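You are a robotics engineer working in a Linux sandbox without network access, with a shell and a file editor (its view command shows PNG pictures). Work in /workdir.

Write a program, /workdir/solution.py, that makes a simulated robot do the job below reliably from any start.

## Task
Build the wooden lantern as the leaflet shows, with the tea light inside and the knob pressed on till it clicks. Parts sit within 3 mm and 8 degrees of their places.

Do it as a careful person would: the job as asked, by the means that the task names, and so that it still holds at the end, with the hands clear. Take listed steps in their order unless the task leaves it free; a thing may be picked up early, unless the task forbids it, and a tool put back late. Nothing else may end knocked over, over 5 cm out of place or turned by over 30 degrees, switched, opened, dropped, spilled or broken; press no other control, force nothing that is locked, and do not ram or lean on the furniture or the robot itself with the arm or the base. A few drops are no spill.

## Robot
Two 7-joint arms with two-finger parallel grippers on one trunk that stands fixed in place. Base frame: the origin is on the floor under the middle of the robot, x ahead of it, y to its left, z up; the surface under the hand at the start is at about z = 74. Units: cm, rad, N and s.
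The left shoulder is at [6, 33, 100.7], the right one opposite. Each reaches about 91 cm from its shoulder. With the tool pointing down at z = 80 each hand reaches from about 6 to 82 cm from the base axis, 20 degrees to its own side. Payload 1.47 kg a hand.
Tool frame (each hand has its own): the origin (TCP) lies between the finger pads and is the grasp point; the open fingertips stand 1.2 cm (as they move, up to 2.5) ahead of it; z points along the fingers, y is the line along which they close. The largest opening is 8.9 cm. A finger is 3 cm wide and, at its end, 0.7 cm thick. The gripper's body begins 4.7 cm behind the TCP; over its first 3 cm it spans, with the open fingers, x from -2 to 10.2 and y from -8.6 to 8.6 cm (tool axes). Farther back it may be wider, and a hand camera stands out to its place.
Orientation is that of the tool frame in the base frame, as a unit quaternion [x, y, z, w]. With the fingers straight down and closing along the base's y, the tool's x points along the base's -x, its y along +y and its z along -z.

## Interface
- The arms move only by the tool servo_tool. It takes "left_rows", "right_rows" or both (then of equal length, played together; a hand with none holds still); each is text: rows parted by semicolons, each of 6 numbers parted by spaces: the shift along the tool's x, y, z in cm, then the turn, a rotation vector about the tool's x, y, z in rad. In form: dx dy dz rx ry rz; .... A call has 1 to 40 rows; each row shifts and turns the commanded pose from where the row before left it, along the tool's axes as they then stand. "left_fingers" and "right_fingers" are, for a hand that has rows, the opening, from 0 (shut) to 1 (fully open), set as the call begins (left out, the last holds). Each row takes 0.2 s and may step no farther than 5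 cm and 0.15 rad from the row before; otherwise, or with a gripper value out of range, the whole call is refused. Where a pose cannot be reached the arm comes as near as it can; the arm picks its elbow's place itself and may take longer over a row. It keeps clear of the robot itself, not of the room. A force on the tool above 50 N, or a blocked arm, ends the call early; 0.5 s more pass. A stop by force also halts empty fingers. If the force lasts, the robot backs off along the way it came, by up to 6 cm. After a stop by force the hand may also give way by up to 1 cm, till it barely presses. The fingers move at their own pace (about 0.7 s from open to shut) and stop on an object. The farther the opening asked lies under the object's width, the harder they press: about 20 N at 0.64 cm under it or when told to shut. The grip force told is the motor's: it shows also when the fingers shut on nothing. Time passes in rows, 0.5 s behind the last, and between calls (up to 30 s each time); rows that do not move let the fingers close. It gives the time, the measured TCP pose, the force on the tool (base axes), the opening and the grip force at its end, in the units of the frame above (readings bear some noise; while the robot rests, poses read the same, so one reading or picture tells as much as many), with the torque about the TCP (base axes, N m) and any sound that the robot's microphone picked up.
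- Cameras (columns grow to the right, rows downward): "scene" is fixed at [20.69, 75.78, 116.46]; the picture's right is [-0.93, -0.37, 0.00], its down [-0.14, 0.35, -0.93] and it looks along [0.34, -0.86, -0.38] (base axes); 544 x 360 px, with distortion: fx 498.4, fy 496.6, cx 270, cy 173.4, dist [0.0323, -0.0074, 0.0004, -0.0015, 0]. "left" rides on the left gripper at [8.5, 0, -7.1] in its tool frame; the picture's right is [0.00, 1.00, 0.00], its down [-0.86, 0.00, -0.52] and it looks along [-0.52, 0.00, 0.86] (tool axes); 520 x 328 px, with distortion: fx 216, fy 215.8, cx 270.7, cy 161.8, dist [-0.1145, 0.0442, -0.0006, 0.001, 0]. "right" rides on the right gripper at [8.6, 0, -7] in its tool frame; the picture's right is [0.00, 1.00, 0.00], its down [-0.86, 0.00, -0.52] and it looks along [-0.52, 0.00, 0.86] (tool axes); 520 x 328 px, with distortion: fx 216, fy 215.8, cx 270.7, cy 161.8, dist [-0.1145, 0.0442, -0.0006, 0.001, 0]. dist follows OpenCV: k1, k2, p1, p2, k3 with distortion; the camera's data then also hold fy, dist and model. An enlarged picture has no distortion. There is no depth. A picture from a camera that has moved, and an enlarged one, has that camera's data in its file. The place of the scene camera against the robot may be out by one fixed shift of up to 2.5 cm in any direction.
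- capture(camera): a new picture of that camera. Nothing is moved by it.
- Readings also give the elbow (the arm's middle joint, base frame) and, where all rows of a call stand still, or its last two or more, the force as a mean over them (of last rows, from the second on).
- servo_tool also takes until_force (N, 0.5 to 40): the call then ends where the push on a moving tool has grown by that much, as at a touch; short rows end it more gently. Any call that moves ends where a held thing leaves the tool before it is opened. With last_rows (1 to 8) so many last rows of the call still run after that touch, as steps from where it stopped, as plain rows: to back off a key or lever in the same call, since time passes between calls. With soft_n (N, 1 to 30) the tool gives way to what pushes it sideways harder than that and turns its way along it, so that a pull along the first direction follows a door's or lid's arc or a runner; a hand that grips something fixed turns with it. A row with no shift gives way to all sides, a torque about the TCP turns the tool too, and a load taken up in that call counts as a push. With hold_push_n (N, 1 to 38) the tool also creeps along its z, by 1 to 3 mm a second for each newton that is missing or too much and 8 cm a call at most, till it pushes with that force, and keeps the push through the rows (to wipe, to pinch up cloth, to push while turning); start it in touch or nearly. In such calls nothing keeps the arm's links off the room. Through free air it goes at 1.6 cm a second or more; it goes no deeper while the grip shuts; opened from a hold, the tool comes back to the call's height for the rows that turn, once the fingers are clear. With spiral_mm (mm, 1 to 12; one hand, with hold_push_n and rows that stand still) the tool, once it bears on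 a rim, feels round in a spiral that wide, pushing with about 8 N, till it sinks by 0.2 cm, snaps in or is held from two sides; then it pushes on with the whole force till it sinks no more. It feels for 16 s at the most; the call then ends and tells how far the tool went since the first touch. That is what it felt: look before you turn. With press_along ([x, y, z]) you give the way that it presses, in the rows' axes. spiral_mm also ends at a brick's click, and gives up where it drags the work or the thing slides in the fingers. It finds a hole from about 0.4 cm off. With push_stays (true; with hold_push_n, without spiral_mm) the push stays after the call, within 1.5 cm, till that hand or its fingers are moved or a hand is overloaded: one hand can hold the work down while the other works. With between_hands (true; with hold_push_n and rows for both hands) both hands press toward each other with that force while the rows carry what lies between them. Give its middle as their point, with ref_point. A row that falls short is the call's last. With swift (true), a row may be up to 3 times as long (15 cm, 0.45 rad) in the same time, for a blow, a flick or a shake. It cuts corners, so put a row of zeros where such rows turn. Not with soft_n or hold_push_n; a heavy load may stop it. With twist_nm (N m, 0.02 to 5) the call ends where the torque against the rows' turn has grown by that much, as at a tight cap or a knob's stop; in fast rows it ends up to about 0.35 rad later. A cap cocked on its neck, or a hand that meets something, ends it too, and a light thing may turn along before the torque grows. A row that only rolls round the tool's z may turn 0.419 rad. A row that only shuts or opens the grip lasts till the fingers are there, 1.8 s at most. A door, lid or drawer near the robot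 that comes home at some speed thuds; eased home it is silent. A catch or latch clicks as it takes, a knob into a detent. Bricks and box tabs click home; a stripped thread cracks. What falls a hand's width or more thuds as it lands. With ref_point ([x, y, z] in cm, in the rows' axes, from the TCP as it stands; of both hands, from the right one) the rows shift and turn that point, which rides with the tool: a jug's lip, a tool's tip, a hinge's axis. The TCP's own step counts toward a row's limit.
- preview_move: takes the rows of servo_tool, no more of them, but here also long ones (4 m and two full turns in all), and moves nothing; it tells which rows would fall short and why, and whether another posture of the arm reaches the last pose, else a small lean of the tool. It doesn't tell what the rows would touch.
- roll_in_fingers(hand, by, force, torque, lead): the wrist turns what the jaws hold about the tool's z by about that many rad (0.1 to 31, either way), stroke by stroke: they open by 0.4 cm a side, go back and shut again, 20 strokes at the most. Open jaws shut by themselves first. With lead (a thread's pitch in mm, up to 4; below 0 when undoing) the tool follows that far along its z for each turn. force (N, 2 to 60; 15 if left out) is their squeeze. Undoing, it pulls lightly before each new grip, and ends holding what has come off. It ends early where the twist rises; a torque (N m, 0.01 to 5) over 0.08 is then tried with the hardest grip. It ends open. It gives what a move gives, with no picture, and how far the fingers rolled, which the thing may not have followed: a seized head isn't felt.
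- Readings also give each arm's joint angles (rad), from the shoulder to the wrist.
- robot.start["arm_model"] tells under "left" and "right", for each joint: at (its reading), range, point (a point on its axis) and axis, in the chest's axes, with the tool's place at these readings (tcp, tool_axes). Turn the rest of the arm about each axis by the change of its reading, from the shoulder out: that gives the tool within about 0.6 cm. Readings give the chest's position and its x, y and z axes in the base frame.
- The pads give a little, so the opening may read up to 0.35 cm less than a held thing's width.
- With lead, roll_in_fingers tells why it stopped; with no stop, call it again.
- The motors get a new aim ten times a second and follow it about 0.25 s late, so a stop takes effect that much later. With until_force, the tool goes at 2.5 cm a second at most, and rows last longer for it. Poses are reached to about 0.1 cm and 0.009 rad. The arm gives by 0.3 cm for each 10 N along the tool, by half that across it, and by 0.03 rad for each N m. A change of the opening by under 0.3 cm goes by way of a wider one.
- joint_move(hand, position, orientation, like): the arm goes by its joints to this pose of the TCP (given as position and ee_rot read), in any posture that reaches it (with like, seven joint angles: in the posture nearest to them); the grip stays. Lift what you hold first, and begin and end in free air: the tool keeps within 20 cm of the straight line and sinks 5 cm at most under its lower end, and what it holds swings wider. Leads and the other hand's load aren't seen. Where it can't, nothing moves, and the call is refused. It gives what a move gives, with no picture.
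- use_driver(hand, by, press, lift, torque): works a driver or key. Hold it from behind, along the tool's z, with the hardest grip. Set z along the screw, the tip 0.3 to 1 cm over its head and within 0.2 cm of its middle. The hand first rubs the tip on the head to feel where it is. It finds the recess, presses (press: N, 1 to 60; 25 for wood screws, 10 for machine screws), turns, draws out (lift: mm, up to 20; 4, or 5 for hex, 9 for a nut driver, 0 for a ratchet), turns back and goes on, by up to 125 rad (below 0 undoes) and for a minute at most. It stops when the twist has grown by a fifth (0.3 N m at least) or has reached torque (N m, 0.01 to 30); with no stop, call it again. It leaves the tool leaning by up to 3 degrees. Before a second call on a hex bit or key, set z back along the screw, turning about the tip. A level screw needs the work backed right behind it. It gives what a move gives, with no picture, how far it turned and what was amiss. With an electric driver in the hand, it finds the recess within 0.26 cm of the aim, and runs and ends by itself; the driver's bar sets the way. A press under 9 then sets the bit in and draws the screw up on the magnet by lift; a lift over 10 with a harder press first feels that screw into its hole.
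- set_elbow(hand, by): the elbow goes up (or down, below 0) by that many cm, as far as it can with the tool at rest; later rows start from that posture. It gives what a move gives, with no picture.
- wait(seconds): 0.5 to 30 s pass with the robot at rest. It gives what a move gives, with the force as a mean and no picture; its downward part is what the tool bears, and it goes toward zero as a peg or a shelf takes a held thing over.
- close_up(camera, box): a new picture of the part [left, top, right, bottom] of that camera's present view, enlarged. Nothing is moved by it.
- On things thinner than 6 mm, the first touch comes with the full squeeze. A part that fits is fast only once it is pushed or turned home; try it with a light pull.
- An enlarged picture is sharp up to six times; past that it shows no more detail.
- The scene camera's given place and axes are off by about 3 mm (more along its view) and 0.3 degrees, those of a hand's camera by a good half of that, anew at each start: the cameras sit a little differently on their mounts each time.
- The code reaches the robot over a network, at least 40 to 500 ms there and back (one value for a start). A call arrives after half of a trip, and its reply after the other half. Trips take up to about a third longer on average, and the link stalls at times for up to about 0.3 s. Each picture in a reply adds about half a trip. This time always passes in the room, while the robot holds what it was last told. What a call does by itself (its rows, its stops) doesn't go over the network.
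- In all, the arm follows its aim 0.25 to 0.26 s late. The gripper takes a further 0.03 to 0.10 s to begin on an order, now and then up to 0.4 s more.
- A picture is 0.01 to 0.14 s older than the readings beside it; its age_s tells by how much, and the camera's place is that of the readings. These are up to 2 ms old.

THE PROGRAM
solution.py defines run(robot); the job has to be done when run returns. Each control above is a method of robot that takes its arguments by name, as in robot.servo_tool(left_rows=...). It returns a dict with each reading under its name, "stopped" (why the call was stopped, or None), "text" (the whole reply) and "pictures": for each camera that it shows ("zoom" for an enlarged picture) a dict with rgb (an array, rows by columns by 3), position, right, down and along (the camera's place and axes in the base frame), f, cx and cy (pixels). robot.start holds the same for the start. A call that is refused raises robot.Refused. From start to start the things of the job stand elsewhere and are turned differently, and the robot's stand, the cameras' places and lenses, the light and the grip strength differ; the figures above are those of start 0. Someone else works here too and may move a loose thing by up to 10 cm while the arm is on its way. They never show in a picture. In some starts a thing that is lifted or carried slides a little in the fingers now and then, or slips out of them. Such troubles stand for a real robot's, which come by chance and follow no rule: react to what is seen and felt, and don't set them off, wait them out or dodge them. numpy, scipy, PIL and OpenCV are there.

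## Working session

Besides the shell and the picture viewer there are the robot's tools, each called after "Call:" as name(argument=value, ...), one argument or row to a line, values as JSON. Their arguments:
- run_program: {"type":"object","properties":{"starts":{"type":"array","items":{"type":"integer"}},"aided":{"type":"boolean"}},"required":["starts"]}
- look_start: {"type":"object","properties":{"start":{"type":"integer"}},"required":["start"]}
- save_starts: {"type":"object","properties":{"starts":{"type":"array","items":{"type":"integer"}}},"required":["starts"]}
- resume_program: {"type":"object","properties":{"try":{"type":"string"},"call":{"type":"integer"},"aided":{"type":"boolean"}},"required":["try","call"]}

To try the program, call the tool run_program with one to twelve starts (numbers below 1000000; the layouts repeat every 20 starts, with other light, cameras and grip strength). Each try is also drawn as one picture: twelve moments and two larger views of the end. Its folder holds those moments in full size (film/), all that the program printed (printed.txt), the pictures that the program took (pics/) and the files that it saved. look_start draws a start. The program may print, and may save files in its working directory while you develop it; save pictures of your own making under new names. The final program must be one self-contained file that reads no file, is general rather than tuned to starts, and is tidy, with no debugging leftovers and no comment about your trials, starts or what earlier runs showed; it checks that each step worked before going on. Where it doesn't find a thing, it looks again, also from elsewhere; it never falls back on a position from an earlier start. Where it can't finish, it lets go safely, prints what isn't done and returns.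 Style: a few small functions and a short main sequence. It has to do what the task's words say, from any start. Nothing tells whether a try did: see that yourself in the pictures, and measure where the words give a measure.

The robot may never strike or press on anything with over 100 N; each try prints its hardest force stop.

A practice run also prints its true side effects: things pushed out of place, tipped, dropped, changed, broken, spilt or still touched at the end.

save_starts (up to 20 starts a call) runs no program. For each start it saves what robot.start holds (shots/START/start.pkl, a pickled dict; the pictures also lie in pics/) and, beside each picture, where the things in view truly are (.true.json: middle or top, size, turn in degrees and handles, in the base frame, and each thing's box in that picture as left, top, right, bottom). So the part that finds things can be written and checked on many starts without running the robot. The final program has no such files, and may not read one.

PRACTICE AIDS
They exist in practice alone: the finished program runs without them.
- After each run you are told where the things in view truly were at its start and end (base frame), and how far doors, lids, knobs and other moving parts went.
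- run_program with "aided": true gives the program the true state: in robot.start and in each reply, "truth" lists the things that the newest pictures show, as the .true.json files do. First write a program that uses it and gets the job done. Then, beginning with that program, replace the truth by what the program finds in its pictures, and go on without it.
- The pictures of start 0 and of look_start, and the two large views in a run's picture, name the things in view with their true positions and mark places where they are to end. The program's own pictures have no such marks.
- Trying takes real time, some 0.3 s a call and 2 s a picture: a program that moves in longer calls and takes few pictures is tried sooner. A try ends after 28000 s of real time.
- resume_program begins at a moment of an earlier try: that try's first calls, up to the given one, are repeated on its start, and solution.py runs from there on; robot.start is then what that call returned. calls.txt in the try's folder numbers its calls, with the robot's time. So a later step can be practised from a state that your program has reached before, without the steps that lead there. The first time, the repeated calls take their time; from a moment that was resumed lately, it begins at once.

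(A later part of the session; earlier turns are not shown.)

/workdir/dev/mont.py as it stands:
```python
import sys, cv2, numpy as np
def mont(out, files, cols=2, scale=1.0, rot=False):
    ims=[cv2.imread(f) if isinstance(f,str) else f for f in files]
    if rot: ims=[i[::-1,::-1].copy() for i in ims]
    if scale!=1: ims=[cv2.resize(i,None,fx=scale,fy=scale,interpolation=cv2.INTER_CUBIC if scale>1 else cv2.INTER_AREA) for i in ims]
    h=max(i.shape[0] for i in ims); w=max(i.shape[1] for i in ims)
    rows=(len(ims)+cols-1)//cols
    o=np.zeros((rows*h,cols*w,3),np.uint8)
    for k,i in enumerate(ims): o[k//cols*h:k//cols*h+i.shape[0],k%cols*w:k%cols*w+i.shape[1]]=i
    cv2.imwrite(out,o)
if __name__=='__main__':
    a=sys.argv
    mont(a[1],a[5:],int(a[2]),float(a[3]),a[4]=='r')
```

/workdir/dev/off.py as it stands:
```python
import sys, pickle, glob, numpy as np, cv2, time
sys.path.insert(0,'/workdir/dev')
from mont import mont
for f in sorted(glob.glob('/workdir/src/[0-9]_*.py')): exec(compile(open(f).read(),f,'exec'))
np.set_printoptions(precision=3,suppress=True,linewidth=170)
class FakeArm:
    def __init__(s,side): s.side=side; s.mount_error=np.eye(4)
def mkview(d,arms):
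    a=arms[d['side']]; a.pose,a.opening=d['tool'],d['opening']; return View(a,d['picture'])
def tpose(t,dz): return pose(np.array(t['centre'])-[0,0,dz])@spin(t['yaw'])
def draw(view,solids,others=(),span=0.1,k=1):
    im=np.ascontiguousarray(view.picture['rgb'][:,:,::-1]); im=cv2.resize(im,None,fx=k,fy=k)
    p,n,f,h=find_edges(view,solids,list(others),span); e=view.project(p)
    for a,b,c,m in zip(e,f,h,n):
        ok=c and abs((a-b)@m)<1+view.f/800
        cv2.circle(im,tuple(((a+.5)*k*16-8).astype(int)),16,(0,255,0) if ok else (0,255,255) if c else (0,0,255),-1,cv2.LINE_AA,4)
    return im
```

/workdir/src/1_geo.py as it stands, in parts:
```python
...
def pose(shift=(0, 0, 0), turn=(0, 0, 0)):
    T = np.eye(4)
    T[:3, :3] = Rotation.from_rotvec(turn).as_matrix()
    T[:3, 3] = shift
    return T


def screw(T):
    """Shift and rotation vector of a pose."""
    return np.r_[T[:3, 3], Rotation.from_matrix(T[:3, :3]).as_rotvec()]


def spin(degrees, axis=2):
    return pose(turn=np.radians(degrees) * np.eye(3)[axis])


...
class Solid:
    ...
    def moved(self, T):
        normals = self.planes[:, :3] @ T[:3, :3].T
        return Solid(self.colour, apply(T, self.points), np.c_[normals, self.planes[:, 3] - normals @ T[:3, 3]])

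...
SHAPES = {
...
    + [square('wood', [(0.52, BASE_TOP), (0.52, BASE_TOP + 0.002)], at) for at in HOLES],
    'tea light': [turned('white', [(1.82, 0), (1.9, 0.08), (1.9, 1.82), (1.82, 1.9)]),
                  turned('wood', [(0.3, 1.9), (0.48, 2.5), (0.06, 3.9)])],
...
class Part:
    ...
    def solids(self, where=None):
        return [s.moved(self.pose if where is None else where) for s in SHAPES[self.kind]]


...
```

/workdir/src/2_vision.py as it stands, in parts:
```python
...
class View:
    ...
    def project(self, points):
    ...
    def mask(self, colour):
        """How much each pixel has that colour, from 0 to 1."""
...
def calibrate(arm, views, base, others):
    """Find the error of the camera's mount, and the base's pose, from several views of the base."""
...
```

View /workdir/v/a.png

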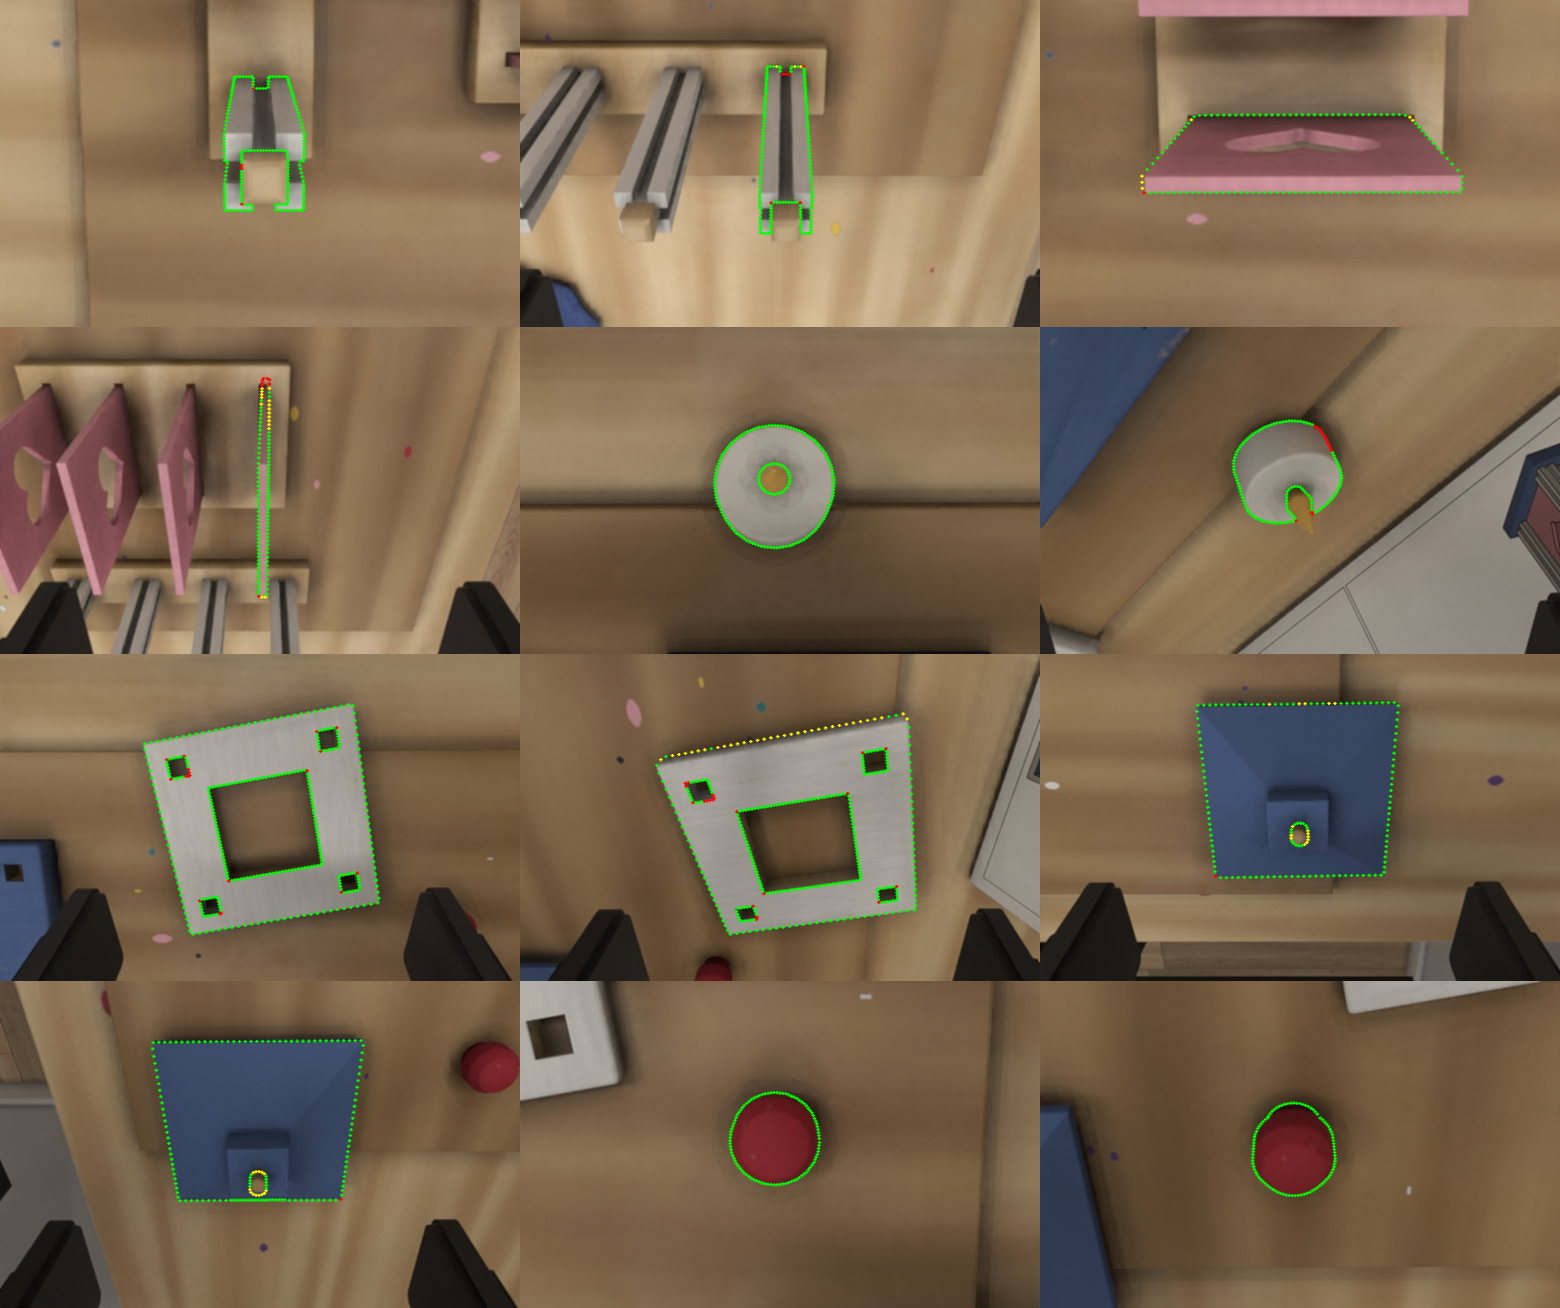

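```bash
cd /workdir; cat >> src/2_vision.py <<'E'


CELL = 0.2
GRID = np.stack(np.meshgrid(np.arange(10, 100, CELL), np.arange(-75, 65, CELL), indexing='ij'), -1)
MAP_LEVELS = {'base': [1.8], 'roof': [1.2], 'frame': [1.0], 'tea light': [1.4], 'knob': [1.0],
              'post': [3.0, 6.0, 9.0, 11.3], 'panel': [10.2]}


def colour_map(views, colour, heights):
    """Top view: the share of the pictures that show the colour at each place and those heights."""
    total, count = 0, 0.3
    for view, height in itertools.product(views, heights):
        pixels = view.project(np.dstack([GRID, np.full(GRID.shape[:2], height)])).astype(np.float32)
        clear = cv2.erode((view.rgb.max(axis=2) > 52).astype(np.float32), np.ones((3, 3)))
        clear[int(0.9 * len(clear)):] = 0
        total += cv2.remap(view.mask(colour) * clear, pixels, None, cv2.INTER_LINEAR)
        count += cv2.remap(clear, pixels, None, cv2.INTER_LINEAR)
    return total / count


def footprint(solids):
    """Two averaging kernels: the solids' painted top view, and the rim around it."""
    inside = np.zeros((111, 111), np.uint8)
    for s in sorted(solids, key=lambda s: s.points[:, 2].max()):
        corners = cv2.convexHull(np.int32((s.points[:, 1::-1] / CELL + 55) * 16))
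        cv2.fillConvexPoly(inside, corners, int(s.colour != 'wood' or np.ptp(s.points[:, 2]) > 0.1), shift=4)
    away = cv2.distanceTransform(1 - inside, cv2.DIST_L2, 5) * CELL
    rim = (away > 0.3) & (away < 1.3)
    return np.float32(inside / inside.sum()), np.float32(rim / rim.sum())


def spot(views, solids, heights, taken, count, turns=90):
    """The likeliest places of a shape in the pictures, as (score, pose on the floor), best first."""
    own = colour_map(views, solids[0].colour, heights)
    rim_value = 0.4 * colour_map(views, 'wood', heights) - 0.6 * own
    scores = []
    for yaw in range(0, turns, 5):
        inside, rim = footprint([s.moved(spin(yaw)) for s in solids])
        scores.append(cv2.filter2D(own, -1, inside) + cv2.filter2D(rim_value, -1, rim))
    best, yaws, found = np.max(scores, axis=0), 5 * np.argmax(scores, axis=0), []
    for at, radius in taken:
        best[norm(GRID - at[:2], axis=2) < radius] = -1
    for _ in range(count):
        cell = np.unravel_index(best.argmax(), best.shape)
        found.append((best[cell], pose(np.r_[GRID[cell], 0]) @ spin(yaws[cell])))
        best[norm(GRID - GRID[cell], axis=2) < 3] = -1
    return found
E
cd dev; cat > t4.py <<'E'
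from off import *
for d in sys.argv[1:]:
  D=pickle.load(open(d+'/data.pkl','rb')); arms={s:FakeArm(s) for s in('left','right')}
  B=tpose([t for t in D['truth'] if 'base' in t['name']][0],0.9)
  sv=D['survey'] if len(D['survey'])==4 else [D['survey'][i] for i in(1,3,5,7)]
  vs=[mkview(x,arms) for x in sv]; taken=[]; t0=time.time(); print(d)
  for k,n,turns,rad in(('base',1,90,6),('roof',1,90,6),('frame',1,90,6),('post',4,5,3),('panel',4,180,2),('tea light',1,5,2),('knob',1,5,2)):
    f=spot(vs,SHAPES[k],74.9+np.array(MAP_LEVELS[k]),taken,n+1,turns); out=[]
    for s,T in f:
        t=min([t for t in D['truth'] if k in t['name']],key=lambda t:norm(T[:2,3]-t['centre'][:2]))
        out.append(f"{s:.2f}:{norm(T[:2,3]-t['centre'][:2]):.1f}"+(f"/{(np.degrees(screw(T)[5])-t['yaw']+45)%90-45:.0f}" if turns>5 else ''))
    taken+=[(T[:3,3],rad) for s,T in f[:n]]
    print('  ',k,' '.join(out),end=';')
    if k=='base':
      for side,a in arms.items(): calibrate(a,[mkview(x,arms) for x in D['cal'] if x['side']==side],Part('base',B),[])
  print(round(time.time()-t0,1))
E
python3 t4.py ../runs/00[78]_*
```

```text
../runs/007_start14
   base 0.95:0.5/5 0.81:17.7/20;   roof 1.11:0.2/2 0.73:3.3/2;   frame 1.16:0.1/1 0.57:2.9/1;   post 0.91:0.2 0.89:0.1 0.89:0.2 0.87:0.1 0.78:60.3;   panel 0.97:0.2/0 0.80:0.4/5 0.80:0.0/0 0.78:3.0/-5 0.75:0.2/0;   tea light 1.07:0.1 0.79:25.7;   knob 0.89:0.3 0.49:21.7;7.0
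../runs/008_start1
   base 1.13:0.4/0 0.80:37.3/35;   roof 1.10:0.8/3 0.73:3.7/13;   frame 1.21:0.1/1 0.57:31.3/-4;   post 0.96:0.2 0.94:0.1 0.93:0.1 0.83:0.1 0.68:21.9;   panel 0.91:0.0/0 0.90:0.2/0 0.82:0.2/0 0.80:0.0/0 0.71:2.8/0;   tea light 1.12:0.0 0.82:36.2;   knob 1.03:0.1 0.50:45.9;6.4
../runs/008_start10
   base 1.07:0.2/0 0.86:35.4/35;   roof 1.16:0.2/-2 0.77:3.1/-2;   frame 1.17:0.1/1 0.56:8.5/1;   post 0.92:0.1 0.91:0.1 0.91:1.0 0.88:0.1 0.67:42.5;   panel 0.84:0.4/-5 0.80:0.0/0 0.71:3.2/-5 0.68:3.3/-5 0.65:1.8/5;   tea light 1.16:0.1 0.80:16.7;   knob 1.00:0.3 0.42:55.5;6.4
../runs/008_start16
   base 1.10:0.4/0 0.84:34.8/10;   roof 1.14:0.2/-1 0.77:2.8/4;   frame 1.18:0.1/0 0.57:2.9/0;   post 0.98:0.2 0.96:0.2 0.93:0.2 0.89:0.2 0.66:27.0;   panel 0.97:0.2/0 0.84:0.3/0 0.82:0.0/0 0.81:3.0/5 0.80:0.0/0;   tea light 1.11:0.5 0.83:26.8;   knob 1.02:0.2 0.37:33.7;6.4
../runs/008_start8
   base 1.06:0.3/0 0.84:33.8/-20;   roof 1.12:0.2/2 0.75:3.2/2;   frame 0.95:0.1/0 0.62:44.1/-5;   post 0.89:0.1 0.88:0.2 0.87:0.2 0.85:0.2 0.66:55.5;   panel 0.72:0.0/0 0.70:0.2/0 0.66:0.0/0 0.64:0.0/0 0.62:3.0/0;   tea light 1.07:0.1 0.78:23.8;   knob 0.87:0.3 0.54:12.8;6.2
```

```bash
cd /workdir && ls -la . src dev runs && cat src/1_geo.py
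```

```text
.:
total 68
drwxr-xr-x  9 agent agent  4096 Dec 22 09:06 .
drwxr-xr-x 22 root  root   4096 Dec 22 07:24 ..
drwxr-xr-x  2 agent agent  4096 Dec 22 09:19 dev
drwxr-xr-x  2 agent agent  4096 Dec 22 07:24 pics
drwxr-xr-x 11 agent agent  4096 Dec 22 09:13 runs
drwxr-xr-x 42 agent agent  4096 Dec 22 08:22 shots
-rw-r--r--  1 agent agent 25261 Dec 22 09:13 solution.py
drwxr-xr-x  2 agent agent  4096 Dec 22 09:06 src
drwxr-xr-x  3 agent agent  4096 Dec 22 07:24 start0
drwxr-xr-x  2 agent agent  4096 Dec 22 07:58 v

dev:
total 64
drwxr-xr-x 2 agent agent 4096 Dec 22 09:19 .
drwxr-xr-x 9 agent agent 4096 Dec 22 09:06 ..
-rw-r--r-- 1 agent agent 3073 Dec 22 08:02 cal1.py
-rw-r--r-- 1 agent agent 2491 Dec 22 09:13 collect.py
-rw-r--r-- 1 agent agent 1783 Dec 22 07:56 e1.py
-rw-r--r-- 1 agent agent 1212 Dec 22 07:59 e2.py
-rw-r--r-- 1 agent agent 2367 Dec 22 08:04 e3.py
-rw-r--r-- 1 agent agent 3637 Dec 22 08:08 e4.py
-rw-r--r-- 1 agent agent 3726 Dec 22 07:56 lib0.py
-rw-r--r-- 1 agent agent  688 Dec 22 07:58 mont.py
-rw-r--r-- 1 agent agent  959 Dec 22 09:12 off.py
-rw-r--r-- 1 agent agent  947 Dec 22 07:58 ortho.py
-rw-r--r-- 1 agent agent  917 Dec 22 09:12 t1.py
-rw-r--r-- 1 agent agent 1321 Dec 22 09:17 t2.py
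-rw-r--r-- 1 agent agent 1421 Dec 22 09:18 t3.py
-rw-r--r-- 1 agent agent 1078 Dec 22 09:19 t4.py

runs:
total 44
drwxr-xr-x 11 agent agent 4096 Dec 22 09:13 .
drwxr-xr-x  9 agent agent 4096 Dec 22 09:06 ..
drwxr-xr-x  4 agent agent 4096 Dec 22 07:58 002_start0
drwxr-xr-x  4 agent agent 4096 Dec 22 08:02 003_start0
drwxr-xr-x  4 agent agent 4096 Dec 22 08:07 004_start0
drwxr-xr-x  4 agent agent 4096 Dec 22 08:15 005_start0
drwxr-xr-x  4 agent agent 4096 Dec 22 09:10 007_start14
drwxr-xr-x  4 agent agent 4096 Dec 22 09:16 008_start1
drwxr-xr-x  4 agent agent 4096 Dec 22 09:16 008_start10
drwxr-xr-x  4 agent agent 4096 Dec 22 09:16 008_start16
drwxr-xr-x  4 agent agent 4096 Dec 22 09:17 008_start8

src:
total 40
drwxr-xr-x 2 agent agent  4096 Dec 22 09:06 .
drwxr-xr-x 9 agent agent  4096 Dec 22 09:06 ..
-rw-r--r-- 1 agent agent  6300 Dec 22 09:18 1_geo.py
-rw-r--r-- 1 agent agent 10391 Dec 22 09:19 2_vision.py
-rw-r--r-- 1 agent agent  8506 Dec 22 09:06 3_arm.py
"""Builds the wooden lantern: base, tea light, posts, panels, frame, roof, knob.

Every part has a model made of coloured convex solids. The models are fitted to the colour
edges in the hand cameras' pictures, and they serve to choose grasps that touch nothing else.
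Poses are 4 x 4 matrices in the base frame, lengths are in cm.
"""
import itertools

import cv2
import numpy as np
from numpy.linalg import inv, norm
from scipy.ndimage import gaussian_filter1d, map_coordinates
from scipy.optimize import least_squares
from scipy.spatial import ConvexHull
from scipy.spatial.transform import Rotation


class Trouble(Exception):
    """A step did not work out."""


# ---------------------------------------------------------------- poses

def pose(shift=(0, 0, 0), turn=(0, 0, 0)):
    T = np.eye(4)
    T[:3, :3] = Rotation.from_rotvec(turn).as_matrix()
    T[:3, 3] = shift
    return T


def screw(T):
    """Shift and rotation vector of a pose."""
    return np.r_[T[:3, 3], Rotation.from_matrix(T[:3, :3]).as_rotvec()]


def spin(degrees, axis=2):
    return pose(turn=np.radians(degrees) * np.eye(3)[axis])


def raised(T, height):
    return pose((0, 0, height)) @ T


def apply(T, points):
    return np.asarray(points, float) @ T[:3, :3].T + T[:3, 3]


def pointing_down(at, yaw=0, lean=0):
    """Tool pose; with lean above 0 the fingers point away from the camera's side."""
    return pose(at) @ spin(yaw) @ spin(180 - lean, 1)


def heading(T):
    """Split a tool pose into its yaw and the tilt that is left."""
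    x, y, z, w = Rotation.from_matrix((T @ spin(180, 1))[:3, :3]).as_quat()
    yaw = np.degrees(2 * np.arctan2(z, w))
    return yaw, screw(spin(-yaw) @ T @ spin(180, 1))[3:]


# ---------------------------------------------------------------- shapes

class Solid:
    """A convex body of one colour."""

    def __init__(self, colour, points, planes=None):
        self.colour, self.points = colour, np.array(points, float)
        if planes is None:
            planes = np.unique(ConvexHull(self.points).equations.round(5), axis=0)
        self.planes = planes

    def moved(self, T):
        normals = self.planes[:, :3] @ T[:3, :3].T
        return Solid(self.colour, apply(T, self.points), np.c_[normals, self.planes[:, 3] - normals @ T[:3, 3]])

    def distance(self, points):
        return (points @ self.planes[:, :3].T + self.planes[:, 3]).max(axis=-1)

    def hit(self, eye, rays):
        """How far along each ray the body is met; infinite where it is missed."""
        slope = rays @ self.planes[:, :3].T + 1e-12
        reach = -(self.planes[:, :3] @ eye + self.planes[:, 3]) / slope
        enter = np.where(slope < 0, reach, 0).max(axis=1)
        leave = np.where(slope > 0, reach, np.inf).min(axis=1)
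        return np.where(enter < leave, enter, np.inf)


def box(colour, xs, ys, zs):
    return Solid(colour, list(itertools.product(xs, ys, zs)))


def square(colour, levels, at=(0, 0)):
    """Square body from (half width, height) pairs."""
    return Solid(colour, [(at[0] + i * r, at[1] + j * r, z) for r, z in levels for i, j in CORNERS])


def turned(colour, levels):
    """Round body from (radius, height) pairs."""
    angles = np.radians(np.arange(0, 360, 15))
    return Solid(colour, [(r * np.cos(a), r * np.sin(a), z) for r, z in levels for a in angles])


CORNERS = [(1, 1), (1, -1), (-1, -1), (-1, 1)]
PITCH = 4.2
BASE_TOP, RECESS, POST, FRAME, TENON = 1.8, 0.7, 10.45, 1.2, 1.1
EAVE, BLOCK = 0.75, 5.2
HOLES = [(i * PITCH, j * PITCH) for i, j in CORNERS]

SHAPES = {
    'base': [square('blue', [(5.7, 0), (5.8, 0.12), (5.8, 1.72), (5.72, BASE_TOP)]),
             turned('wood', [(1.99, BASE_TOP), (1.99, BASE_TOP + 0.002)])]
    + [square('wood', [(0.52, BASE_TOP), (0.52, BASE_TOP + 0.002)], at) for at in HOLES],
    'tea light': [turned('white', [(1.82, 0), (1.9, 0.08), (1.9, 1.82), (1.82, 1.9)]),
                  turned('wood', [(0.3, 1.9), (0.48, 2.5), (0.06, 3.9)])],
    'post': [square('white', [(0.32, 0), (0.32, POST)], (0.58 * i, 0.58 * j)) for i, j in CORNERS]
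    + [square('white', [(0.5, 0), (0.5, POST - 0.002)]),
       square('wood', [(0.35, -TENON), (0.5, 0.15 - TENON), (0.5, 0)]),
       square('wood', [(0.5, POST), (0.5, POST + TENON - 0.15), (0.35, POST + TENON)])],
    'panel': [Solid('pink', [(i * x, j * 0.2, z) for x, z in [(3.4, 0), (3.65, 0.25), (3.65, 10.35)]
                             for i, j in CORNERS])],
    'frame': [square('white', [(5.7, 0), (5.8, 0.12), (5.8, 1.12), (5.72, FRAME)]),
              square('wood', [(2.8, FRAME), (2.8, FRAME + 0.002)])]
    + [square('wood', [(0.55, FRAME), (0.55, FRAME + 0.002)], at) for at in HOLES],
    'roof': [square('blue', [(5.3, EAVE), (5.3, 1.15), (1.65, 3.65)]),
             square('blue', [(1.5, 3.65), (1.5, BLOCK)]),
             square('wood', [(2.6, 0), (2.75, 0.15), (2.75, EAVE)]),
             turned('wood', [(0.4, BLOCK), (0.4, 6.05), (0.27, 6.2)])],
    'knob': [turned('red', [(0.9, 0.3), (1.24, 0.95), (1.24, 1.85), (0.95, 2.35), (0.35, 2.6)]),
             turned('red', [(0.9, 0), (0.9, 0.3)])],
}
COLOURS = {'blue': (-0.22, 0.33, 0.22), 'white': (0.02, -0.04, 0.16), 'pink': (0.46, 0.06, 0.22),
           'red': (1.15, 0.13, 0.42), 'wood': (0.22, -0.34, 0.19)}


class Part:
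    def __init__(self, kind, where):
        self.kind, self.pose = kind, where

    def solids(self, where=None):
        return [s.moved(self.pose if where is None else where) for s in SHAPES[self.kind]]


def fingertip(opening):
    """How far the fingertips stand ahead of the TCP; they swing on links of 5.5 cm."""
    return np.sqrt(5.5 ** 2 - (opening / 2 - 0.9) ** 2) - 3.0


def gripper(opening):
    """The hand in its tool frame: pads, fingers, links, body and camera."""
    tip, y = fingertip(opening), opening / 2
    finger = [box('dark', (-1.55, 1.55), (y, y + 0.72), (tip - 4.6, tip)),
              box('dark', (-1.0, 1.0), (y, y + 1.45), (tip - 4.6, tip - 0.8)),
              Solid('dark', [(x, b, z) for x in (-1.7, 1.7) for b, z in
                             [(y, tip - 3.9), (y + 1.9, tip - 3.9), (y + 4.2, -4.7), (y + 4.2, -8), (1, -8)]])]
    return (finger + [s.moved(spin(180)) for s in finger]
            + [box('dark', (-3.8, 3.8), (-5.2, 5.2), (-24, -7.7)), box('dark', (6.3, 10.4), (-2.5, 2.5), (-11, -4.7))])
```

```bash
cd /workdir && cat src/2_vision.py
```

```text
# ---------------------------------------------------------------- seeing

class View:
    """One picture of a hand camera."""

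    def __init__(self, arm, picture):
        self.arm, self.picture, self.rgb = arm, picture, picture['rgb'].astype(np.float32)
        self.given = np.eye(4)
        self.given[:3] = np.c_[picture['right'], picture['down'], picture['along'], picture['position']]
        self.tool, self.opening, self.f = arm.pose, arm.opening, picture['f']
        self.hand = [s.moved(self.tool) for s in gripper(self.opening)[:6]]
        self.masks = {}

    @property
    def camera(self):
        return self.given @ self.arm.mount_error

    def project(self, points):
        x, y, z = np.moveaxis(apply(inv(self.camera), points), -1, 0)
        x, y = x / np.maximum(z, 0.5), y / np.maximum(z, 0.5)
        k1, k2, p1, p2, k3 = self.picture.get('dist', np.zeros(5))
        r2 = np.minimum(x * x + y * y, 3.0)
        gain = 1 + r2 * (k1 + r2 * (k2 + r2 * k3))
        u = x * gain + 2 * p1 * x * y + p2 * (r2 + 2 * x * x)
        v = y * gain + 2 * p2 * x * y + p1 * (r2 + 2 * y * y)
        return np.stack([self.f * u + self.picture['cx'], self.picture.get('fy', self.f) * v + self.picture['cy']], -1)

    def covers(self, pixels, margin=0):
        return ((pixels > margin) & (pixels < np.array(self.rgb.shape[1::-1]) - 1 - margin)).all(axis=-1)

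    def mask(self, colour):
        """How much each pixel has that colour, from 0 to 1."""
        if colour not in self.masks:
            r, g, b = np.moveaxis(cv2.GaussianBlur(self.rgb, (0, 0), 0.7) + 2, -1, 0)
            red, blue, spread = COLOURS[colour]
            off = np.hypot(np.log(r / g) - red, np.log(b / g) - blue) / spread
            lit = np.clip((np.maximum(r, b) - (55 if colour == 'white' else 22)) / 15, 0, 1)
            self.masks[colour] = np.clip(2.5 - 2 * off, 0, 1) * lit
        return self.masks[colour]


def sample(image, pixels):
    return map_coordinates(image, [pixels[..., 1], pixels[..., 0]], order=1, mode='nearest')


def outline(view, solids, others):
    """Points on the colour edges of the solids that the view should show.

    Gives the points, their outward normals in the picture and the colours inside and outside.
    """
    points, normals, owners = [], [], []
    for index, solid in enumerate(solids):
        pixels = view.project(solid.points)
        ring = cv2.convexHull(pixels.astype(np.float32), returnPoints=False)[:, 0]
        sides = pixels[np.roll(ring, -1)] - pixels[ring]
        lengths = norm(sides, axis=1) + 1e-9
        ends = np.cumsum(lengths)
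        along = np.arange(1.5, ends[-1], np.clip(ends[-1] / 120, 3, 9))
        side = np.searchsorted(ends, along)
        share = ((ends[side] - along) / lengths[side])[:, None]
        points.append(solid.points[ring[side]] * share + solid.points[np.roll(ring, -1)[side]] * (1 - share))
        normals.append(sides[side, ::-1] * (1, -1) / lengths[side, None])
        owners.append(np.full(len(side), index))
    points, normals, owners = (np.concatenate(a) for a in (points, normals, owners))
    everything = solids + others + view.hand
    eye, rays = view.camera[:3, 3], points - view.camera[:3, 3]
    pixel = normals @ view.camera[:3, :2].T * (rays @ view.camera[:3, 2])[:, None] / view.f
    colours = np.array([s.colour for s in everything] + [''])
    first = []
    for step in (-0.7, 1.0, 3.0):
        depths = [s.hit(eye, rays + step * pixel) for s in everything] + [np.full(len(rays), 1e6)]
        first.append(np.argmin(depths, axis=0))
    inner, outer, beyond = (colours[i] for i in first)
    keep = ((first[0] == owners) & (outer != inner) & (outer == beyond) & (outer != 'dark')
            & ((inner != 'wood') | (outer != '')) & view.covers(view.project(points), 4))
    return points[keep], normals[keep], inner[keep], outer[keep]


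def find_edges(view, solids, others, span):
    """Search up to span cm across the expected edges. Gives points, normals, found pixels and hits."""
    points, normals, inner, outer = outline(view, solids, others)
    expected = view.project(points)
    if not len(points):
        return points, normals, expected, np.zeros(0, bool)
    limit = max(2.5, span * view.f / np.median(norm(points - view.camera[:3, 3], axis=1)))
    steps = np.arange(-limit - 3, limit + 3, 0.5)
    lines = expected[:, None] + normals[:, None] * steps[:, None]
    profile = np.zeros(lines.shape[:2])
    for colour in (set(inner) | set(outer)) - {'', 'wood'}:
        profile += sample(view.mask(colour), lines) * (1.0 * (inner == colour) - (outer == colour))[:, None]
    drop = -gaussian_filter1d(profile, 2.5, axis=1, order=1) * 6.3
    best = (drop * (1 - 0.5 * (steps / limit) ** 2) * (abs(steps) <= limit)).argmax(axis=1)
    found = expected + normals * steps[best, None]
    across = np.arange(-2.5, 2.6, 0.5)
    for _ in range(2):
        lines = found[:, None] + normals[:, None] * across[:, None]
        shades = np.stack([sample(view.rgb[..., c], lines) for c in range(3)], -1)
        contrast = shades[:, :2].mean(axis=1) - shades[:, -2:].mean(axis=1)
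        slope = np.maximum(-(np.diff(shades, axis=1) * contrast[:, None]).sum(axis=2), 1e-6) ** 2
        found = found + normals * (slope @ (across[1:] - 0.25) / slope.sum(axis=1))[:, None]
    return points, normals, found, (drop[np.arange(len(best)), best] > 0.35) & view.covers(found, 2)


def misfit(view, edges, change=np.eye(4)):
    """Pixels by which the found edges lie off the model after that change of its pose."""
    points, normals, found, hits = edges
    return ((view.project(apply(change, points[hits])) - found[hits]) * normals[hits]).sum(axis=1)


def agreement(view, solids, others):
    """Share of the expected edge points that the picture bears out, and their number."""
    edges = find_edges(view, solids, others, 0.1)
    return (abs(misfit(view, edges)) < 1.0 + view.f / 800).sum() / max(len(edges[0]), 12), len(edges[0])


def fit(views, shape, guess, slack, others=(), spans=(0.7, 0.3, 0.12)):
    """Fit a shape's pose to the views, within slack (six deviations in its own axes) of the guess.

    Gives the pose and the agreement of the worst view.
    """
    change, others = np.zeros(6), list(others)
    for span in spans:
        where = guess @ pose(change[:3], change[3:])
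        edges = [find_edges(view, [s.moved(where) for s in shape], others, span) for view in views]
        width = max(0.5, 4 * span)

        def residuals(x):
            moved = guess @ pose(x[:3], x[3:]) @ inv(where)
            off = np.concatenate([misfit(view, e, moved) for view, e in zip(views, edges)]) / width
            return np.r_[np.sign(off) * np.sqrt(np.log1p(off ** 2)), 2 * x / slack]

        change = least_squares(residuals, change, x_scale=np.array(slack), max_nfev=15).x
    where = guess @ pose(change[:3], change[3:])
    return where, min(agreement(view, [s.moved(where) for s in shape], others)[0] for view in views)


def calibrate(arm, views, base, others):
    """Find the error of the camera's mount, and the base's pose, from several views of the base."""
    x = np.zeros(12)
    for span in (1.2, 0.6, 0.25, 0.12, 0.1):
        where = base.pose @ pose(x[6:9], x[9:])
        arm.mount_error = pose(x[:3], x[3:6])
        edges = [find_edges(view, base.solids(where), others, span) for view in views]

        def residuals(x):
            arm.mount_error = pose(x[:3], x[3:6])
            moved = base.pose @ pose(x[6:9], x[9:]) @ inv(where)
            off = np.concatenate([misfit(view, e, moved) for view, e in zip(views, edges)]) / max(0.5, 6 * span)
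            return np.r_[np.sign(off) * np.sqrt(np.log1p(off ** 2)), x[:3] / 0.1, x[3:6] / 0.001]

        x = least_squares(residuals, x, x_scale=np.tile([1, 1, 1, 0.03, 0.03, 0.03], 2), max_nfev=20).x
    arm.mount_error, where = pose(x[:3], x[3:6]), base.pose @ pose(x[6:9], x[9:])
    return where, min(agreement(view, base.solids(where), others)[0] for view in views)


CELL = 0.2
GRID = np.stack(np.meshgrid(np.arange(10, 100, CELL), np.arange(-75, 65, CELL), indexing='ij'), -1)
MAP_LEVELS = {'base': [1.8], 'roof': [1.2], 'frame': [1.0], 'tea light': [1.4], 'knob': [1.0],
              'post': [3.0, 6.0, 9.0, 11.3], 'panel': [10.2]}


def colour_map(views, colour, heights):
    """Top view: the share of the pictures that show the colour at each place and those heights."""
    total, count = 0, 0.3
    for view, height in itertools.product(views, heights):
        pixels = view.project(np.dstack([GRID, np.full(GRID.shape[:2], height)])).astype(np.float32)
        clear = cv2.erode((view.rgb.max(axis=2) > 52).astype(np.float32), np.ones((3, 3)))
        clear[int(0.9 * len(clear)):] = 0
        total += cv2.remap(view.mask(colour) * clear, pixels, None, cv2.INTER_LINEAR)
        count += cv2.remap(clear, pixels, None, cv2.INTER_LINEAR)
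    return total / count


def footprint(solids):
    """Two averaging kernels: the solids' painted top view, and the rim around it."""
    inside = np.zeros((111, 111), np.uint8)
    for s in sorted(solids, key=lambda s: s.points[:, 2].max()):
        corners = cv2.convexHull(np.int32((s.points[:, 1::-1] / CELL + 55) * 16))
        cv2.fillConvexPoly(inside, corners, int(s.colour != 'wood' or np.ptp(s.points[:, 2]) > 0.1), shift=4)
    away = cv2.distanceTransform(1 - inside, cv2.DIST_L2, 5) * CELL
    rim = (away > 0.3) & (away < 1.3)
    return np.float32(inside / inside.sum()), np.float32(rim / rim.sum())


def spot(views, solids, heights, taken, count, turns=90):
    """The likeliest places of a shape in the pictures, as (score, pose on the floor), best first."""
    own = colour_map(views, solids[0].colour, heights)
    rim_value = 0.4 * colour_map(views, 'wood', heights) - 0.6 * own
    scores = []
    for yaw in range(0, turns, 5):
        inside, rim = footprint([s.moved(spin(yaw)) for s in solids])
        scores.append(cv2.filter2D(own, -1, inside) + cv2.filter2D(rim_value, -1, rim))
    best, yaws, found = np.max(scores, axis=0), 5 * np.argmax(scores, axis=0), []
    for at, radius in taken:
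        best[norm(GRID - at[:2], axis=2) < radius] = -1
    for _ in range(count):
        cell = np.unravel_index(best.argmax(), best.shape)
        found.append((best[cell], pose(np.r_[GRID[cell], 0]) @ spin(yaws[cell])))
        best[norm(GRID - GRID[cell], axis=2) < 3] = -1
    return found
```

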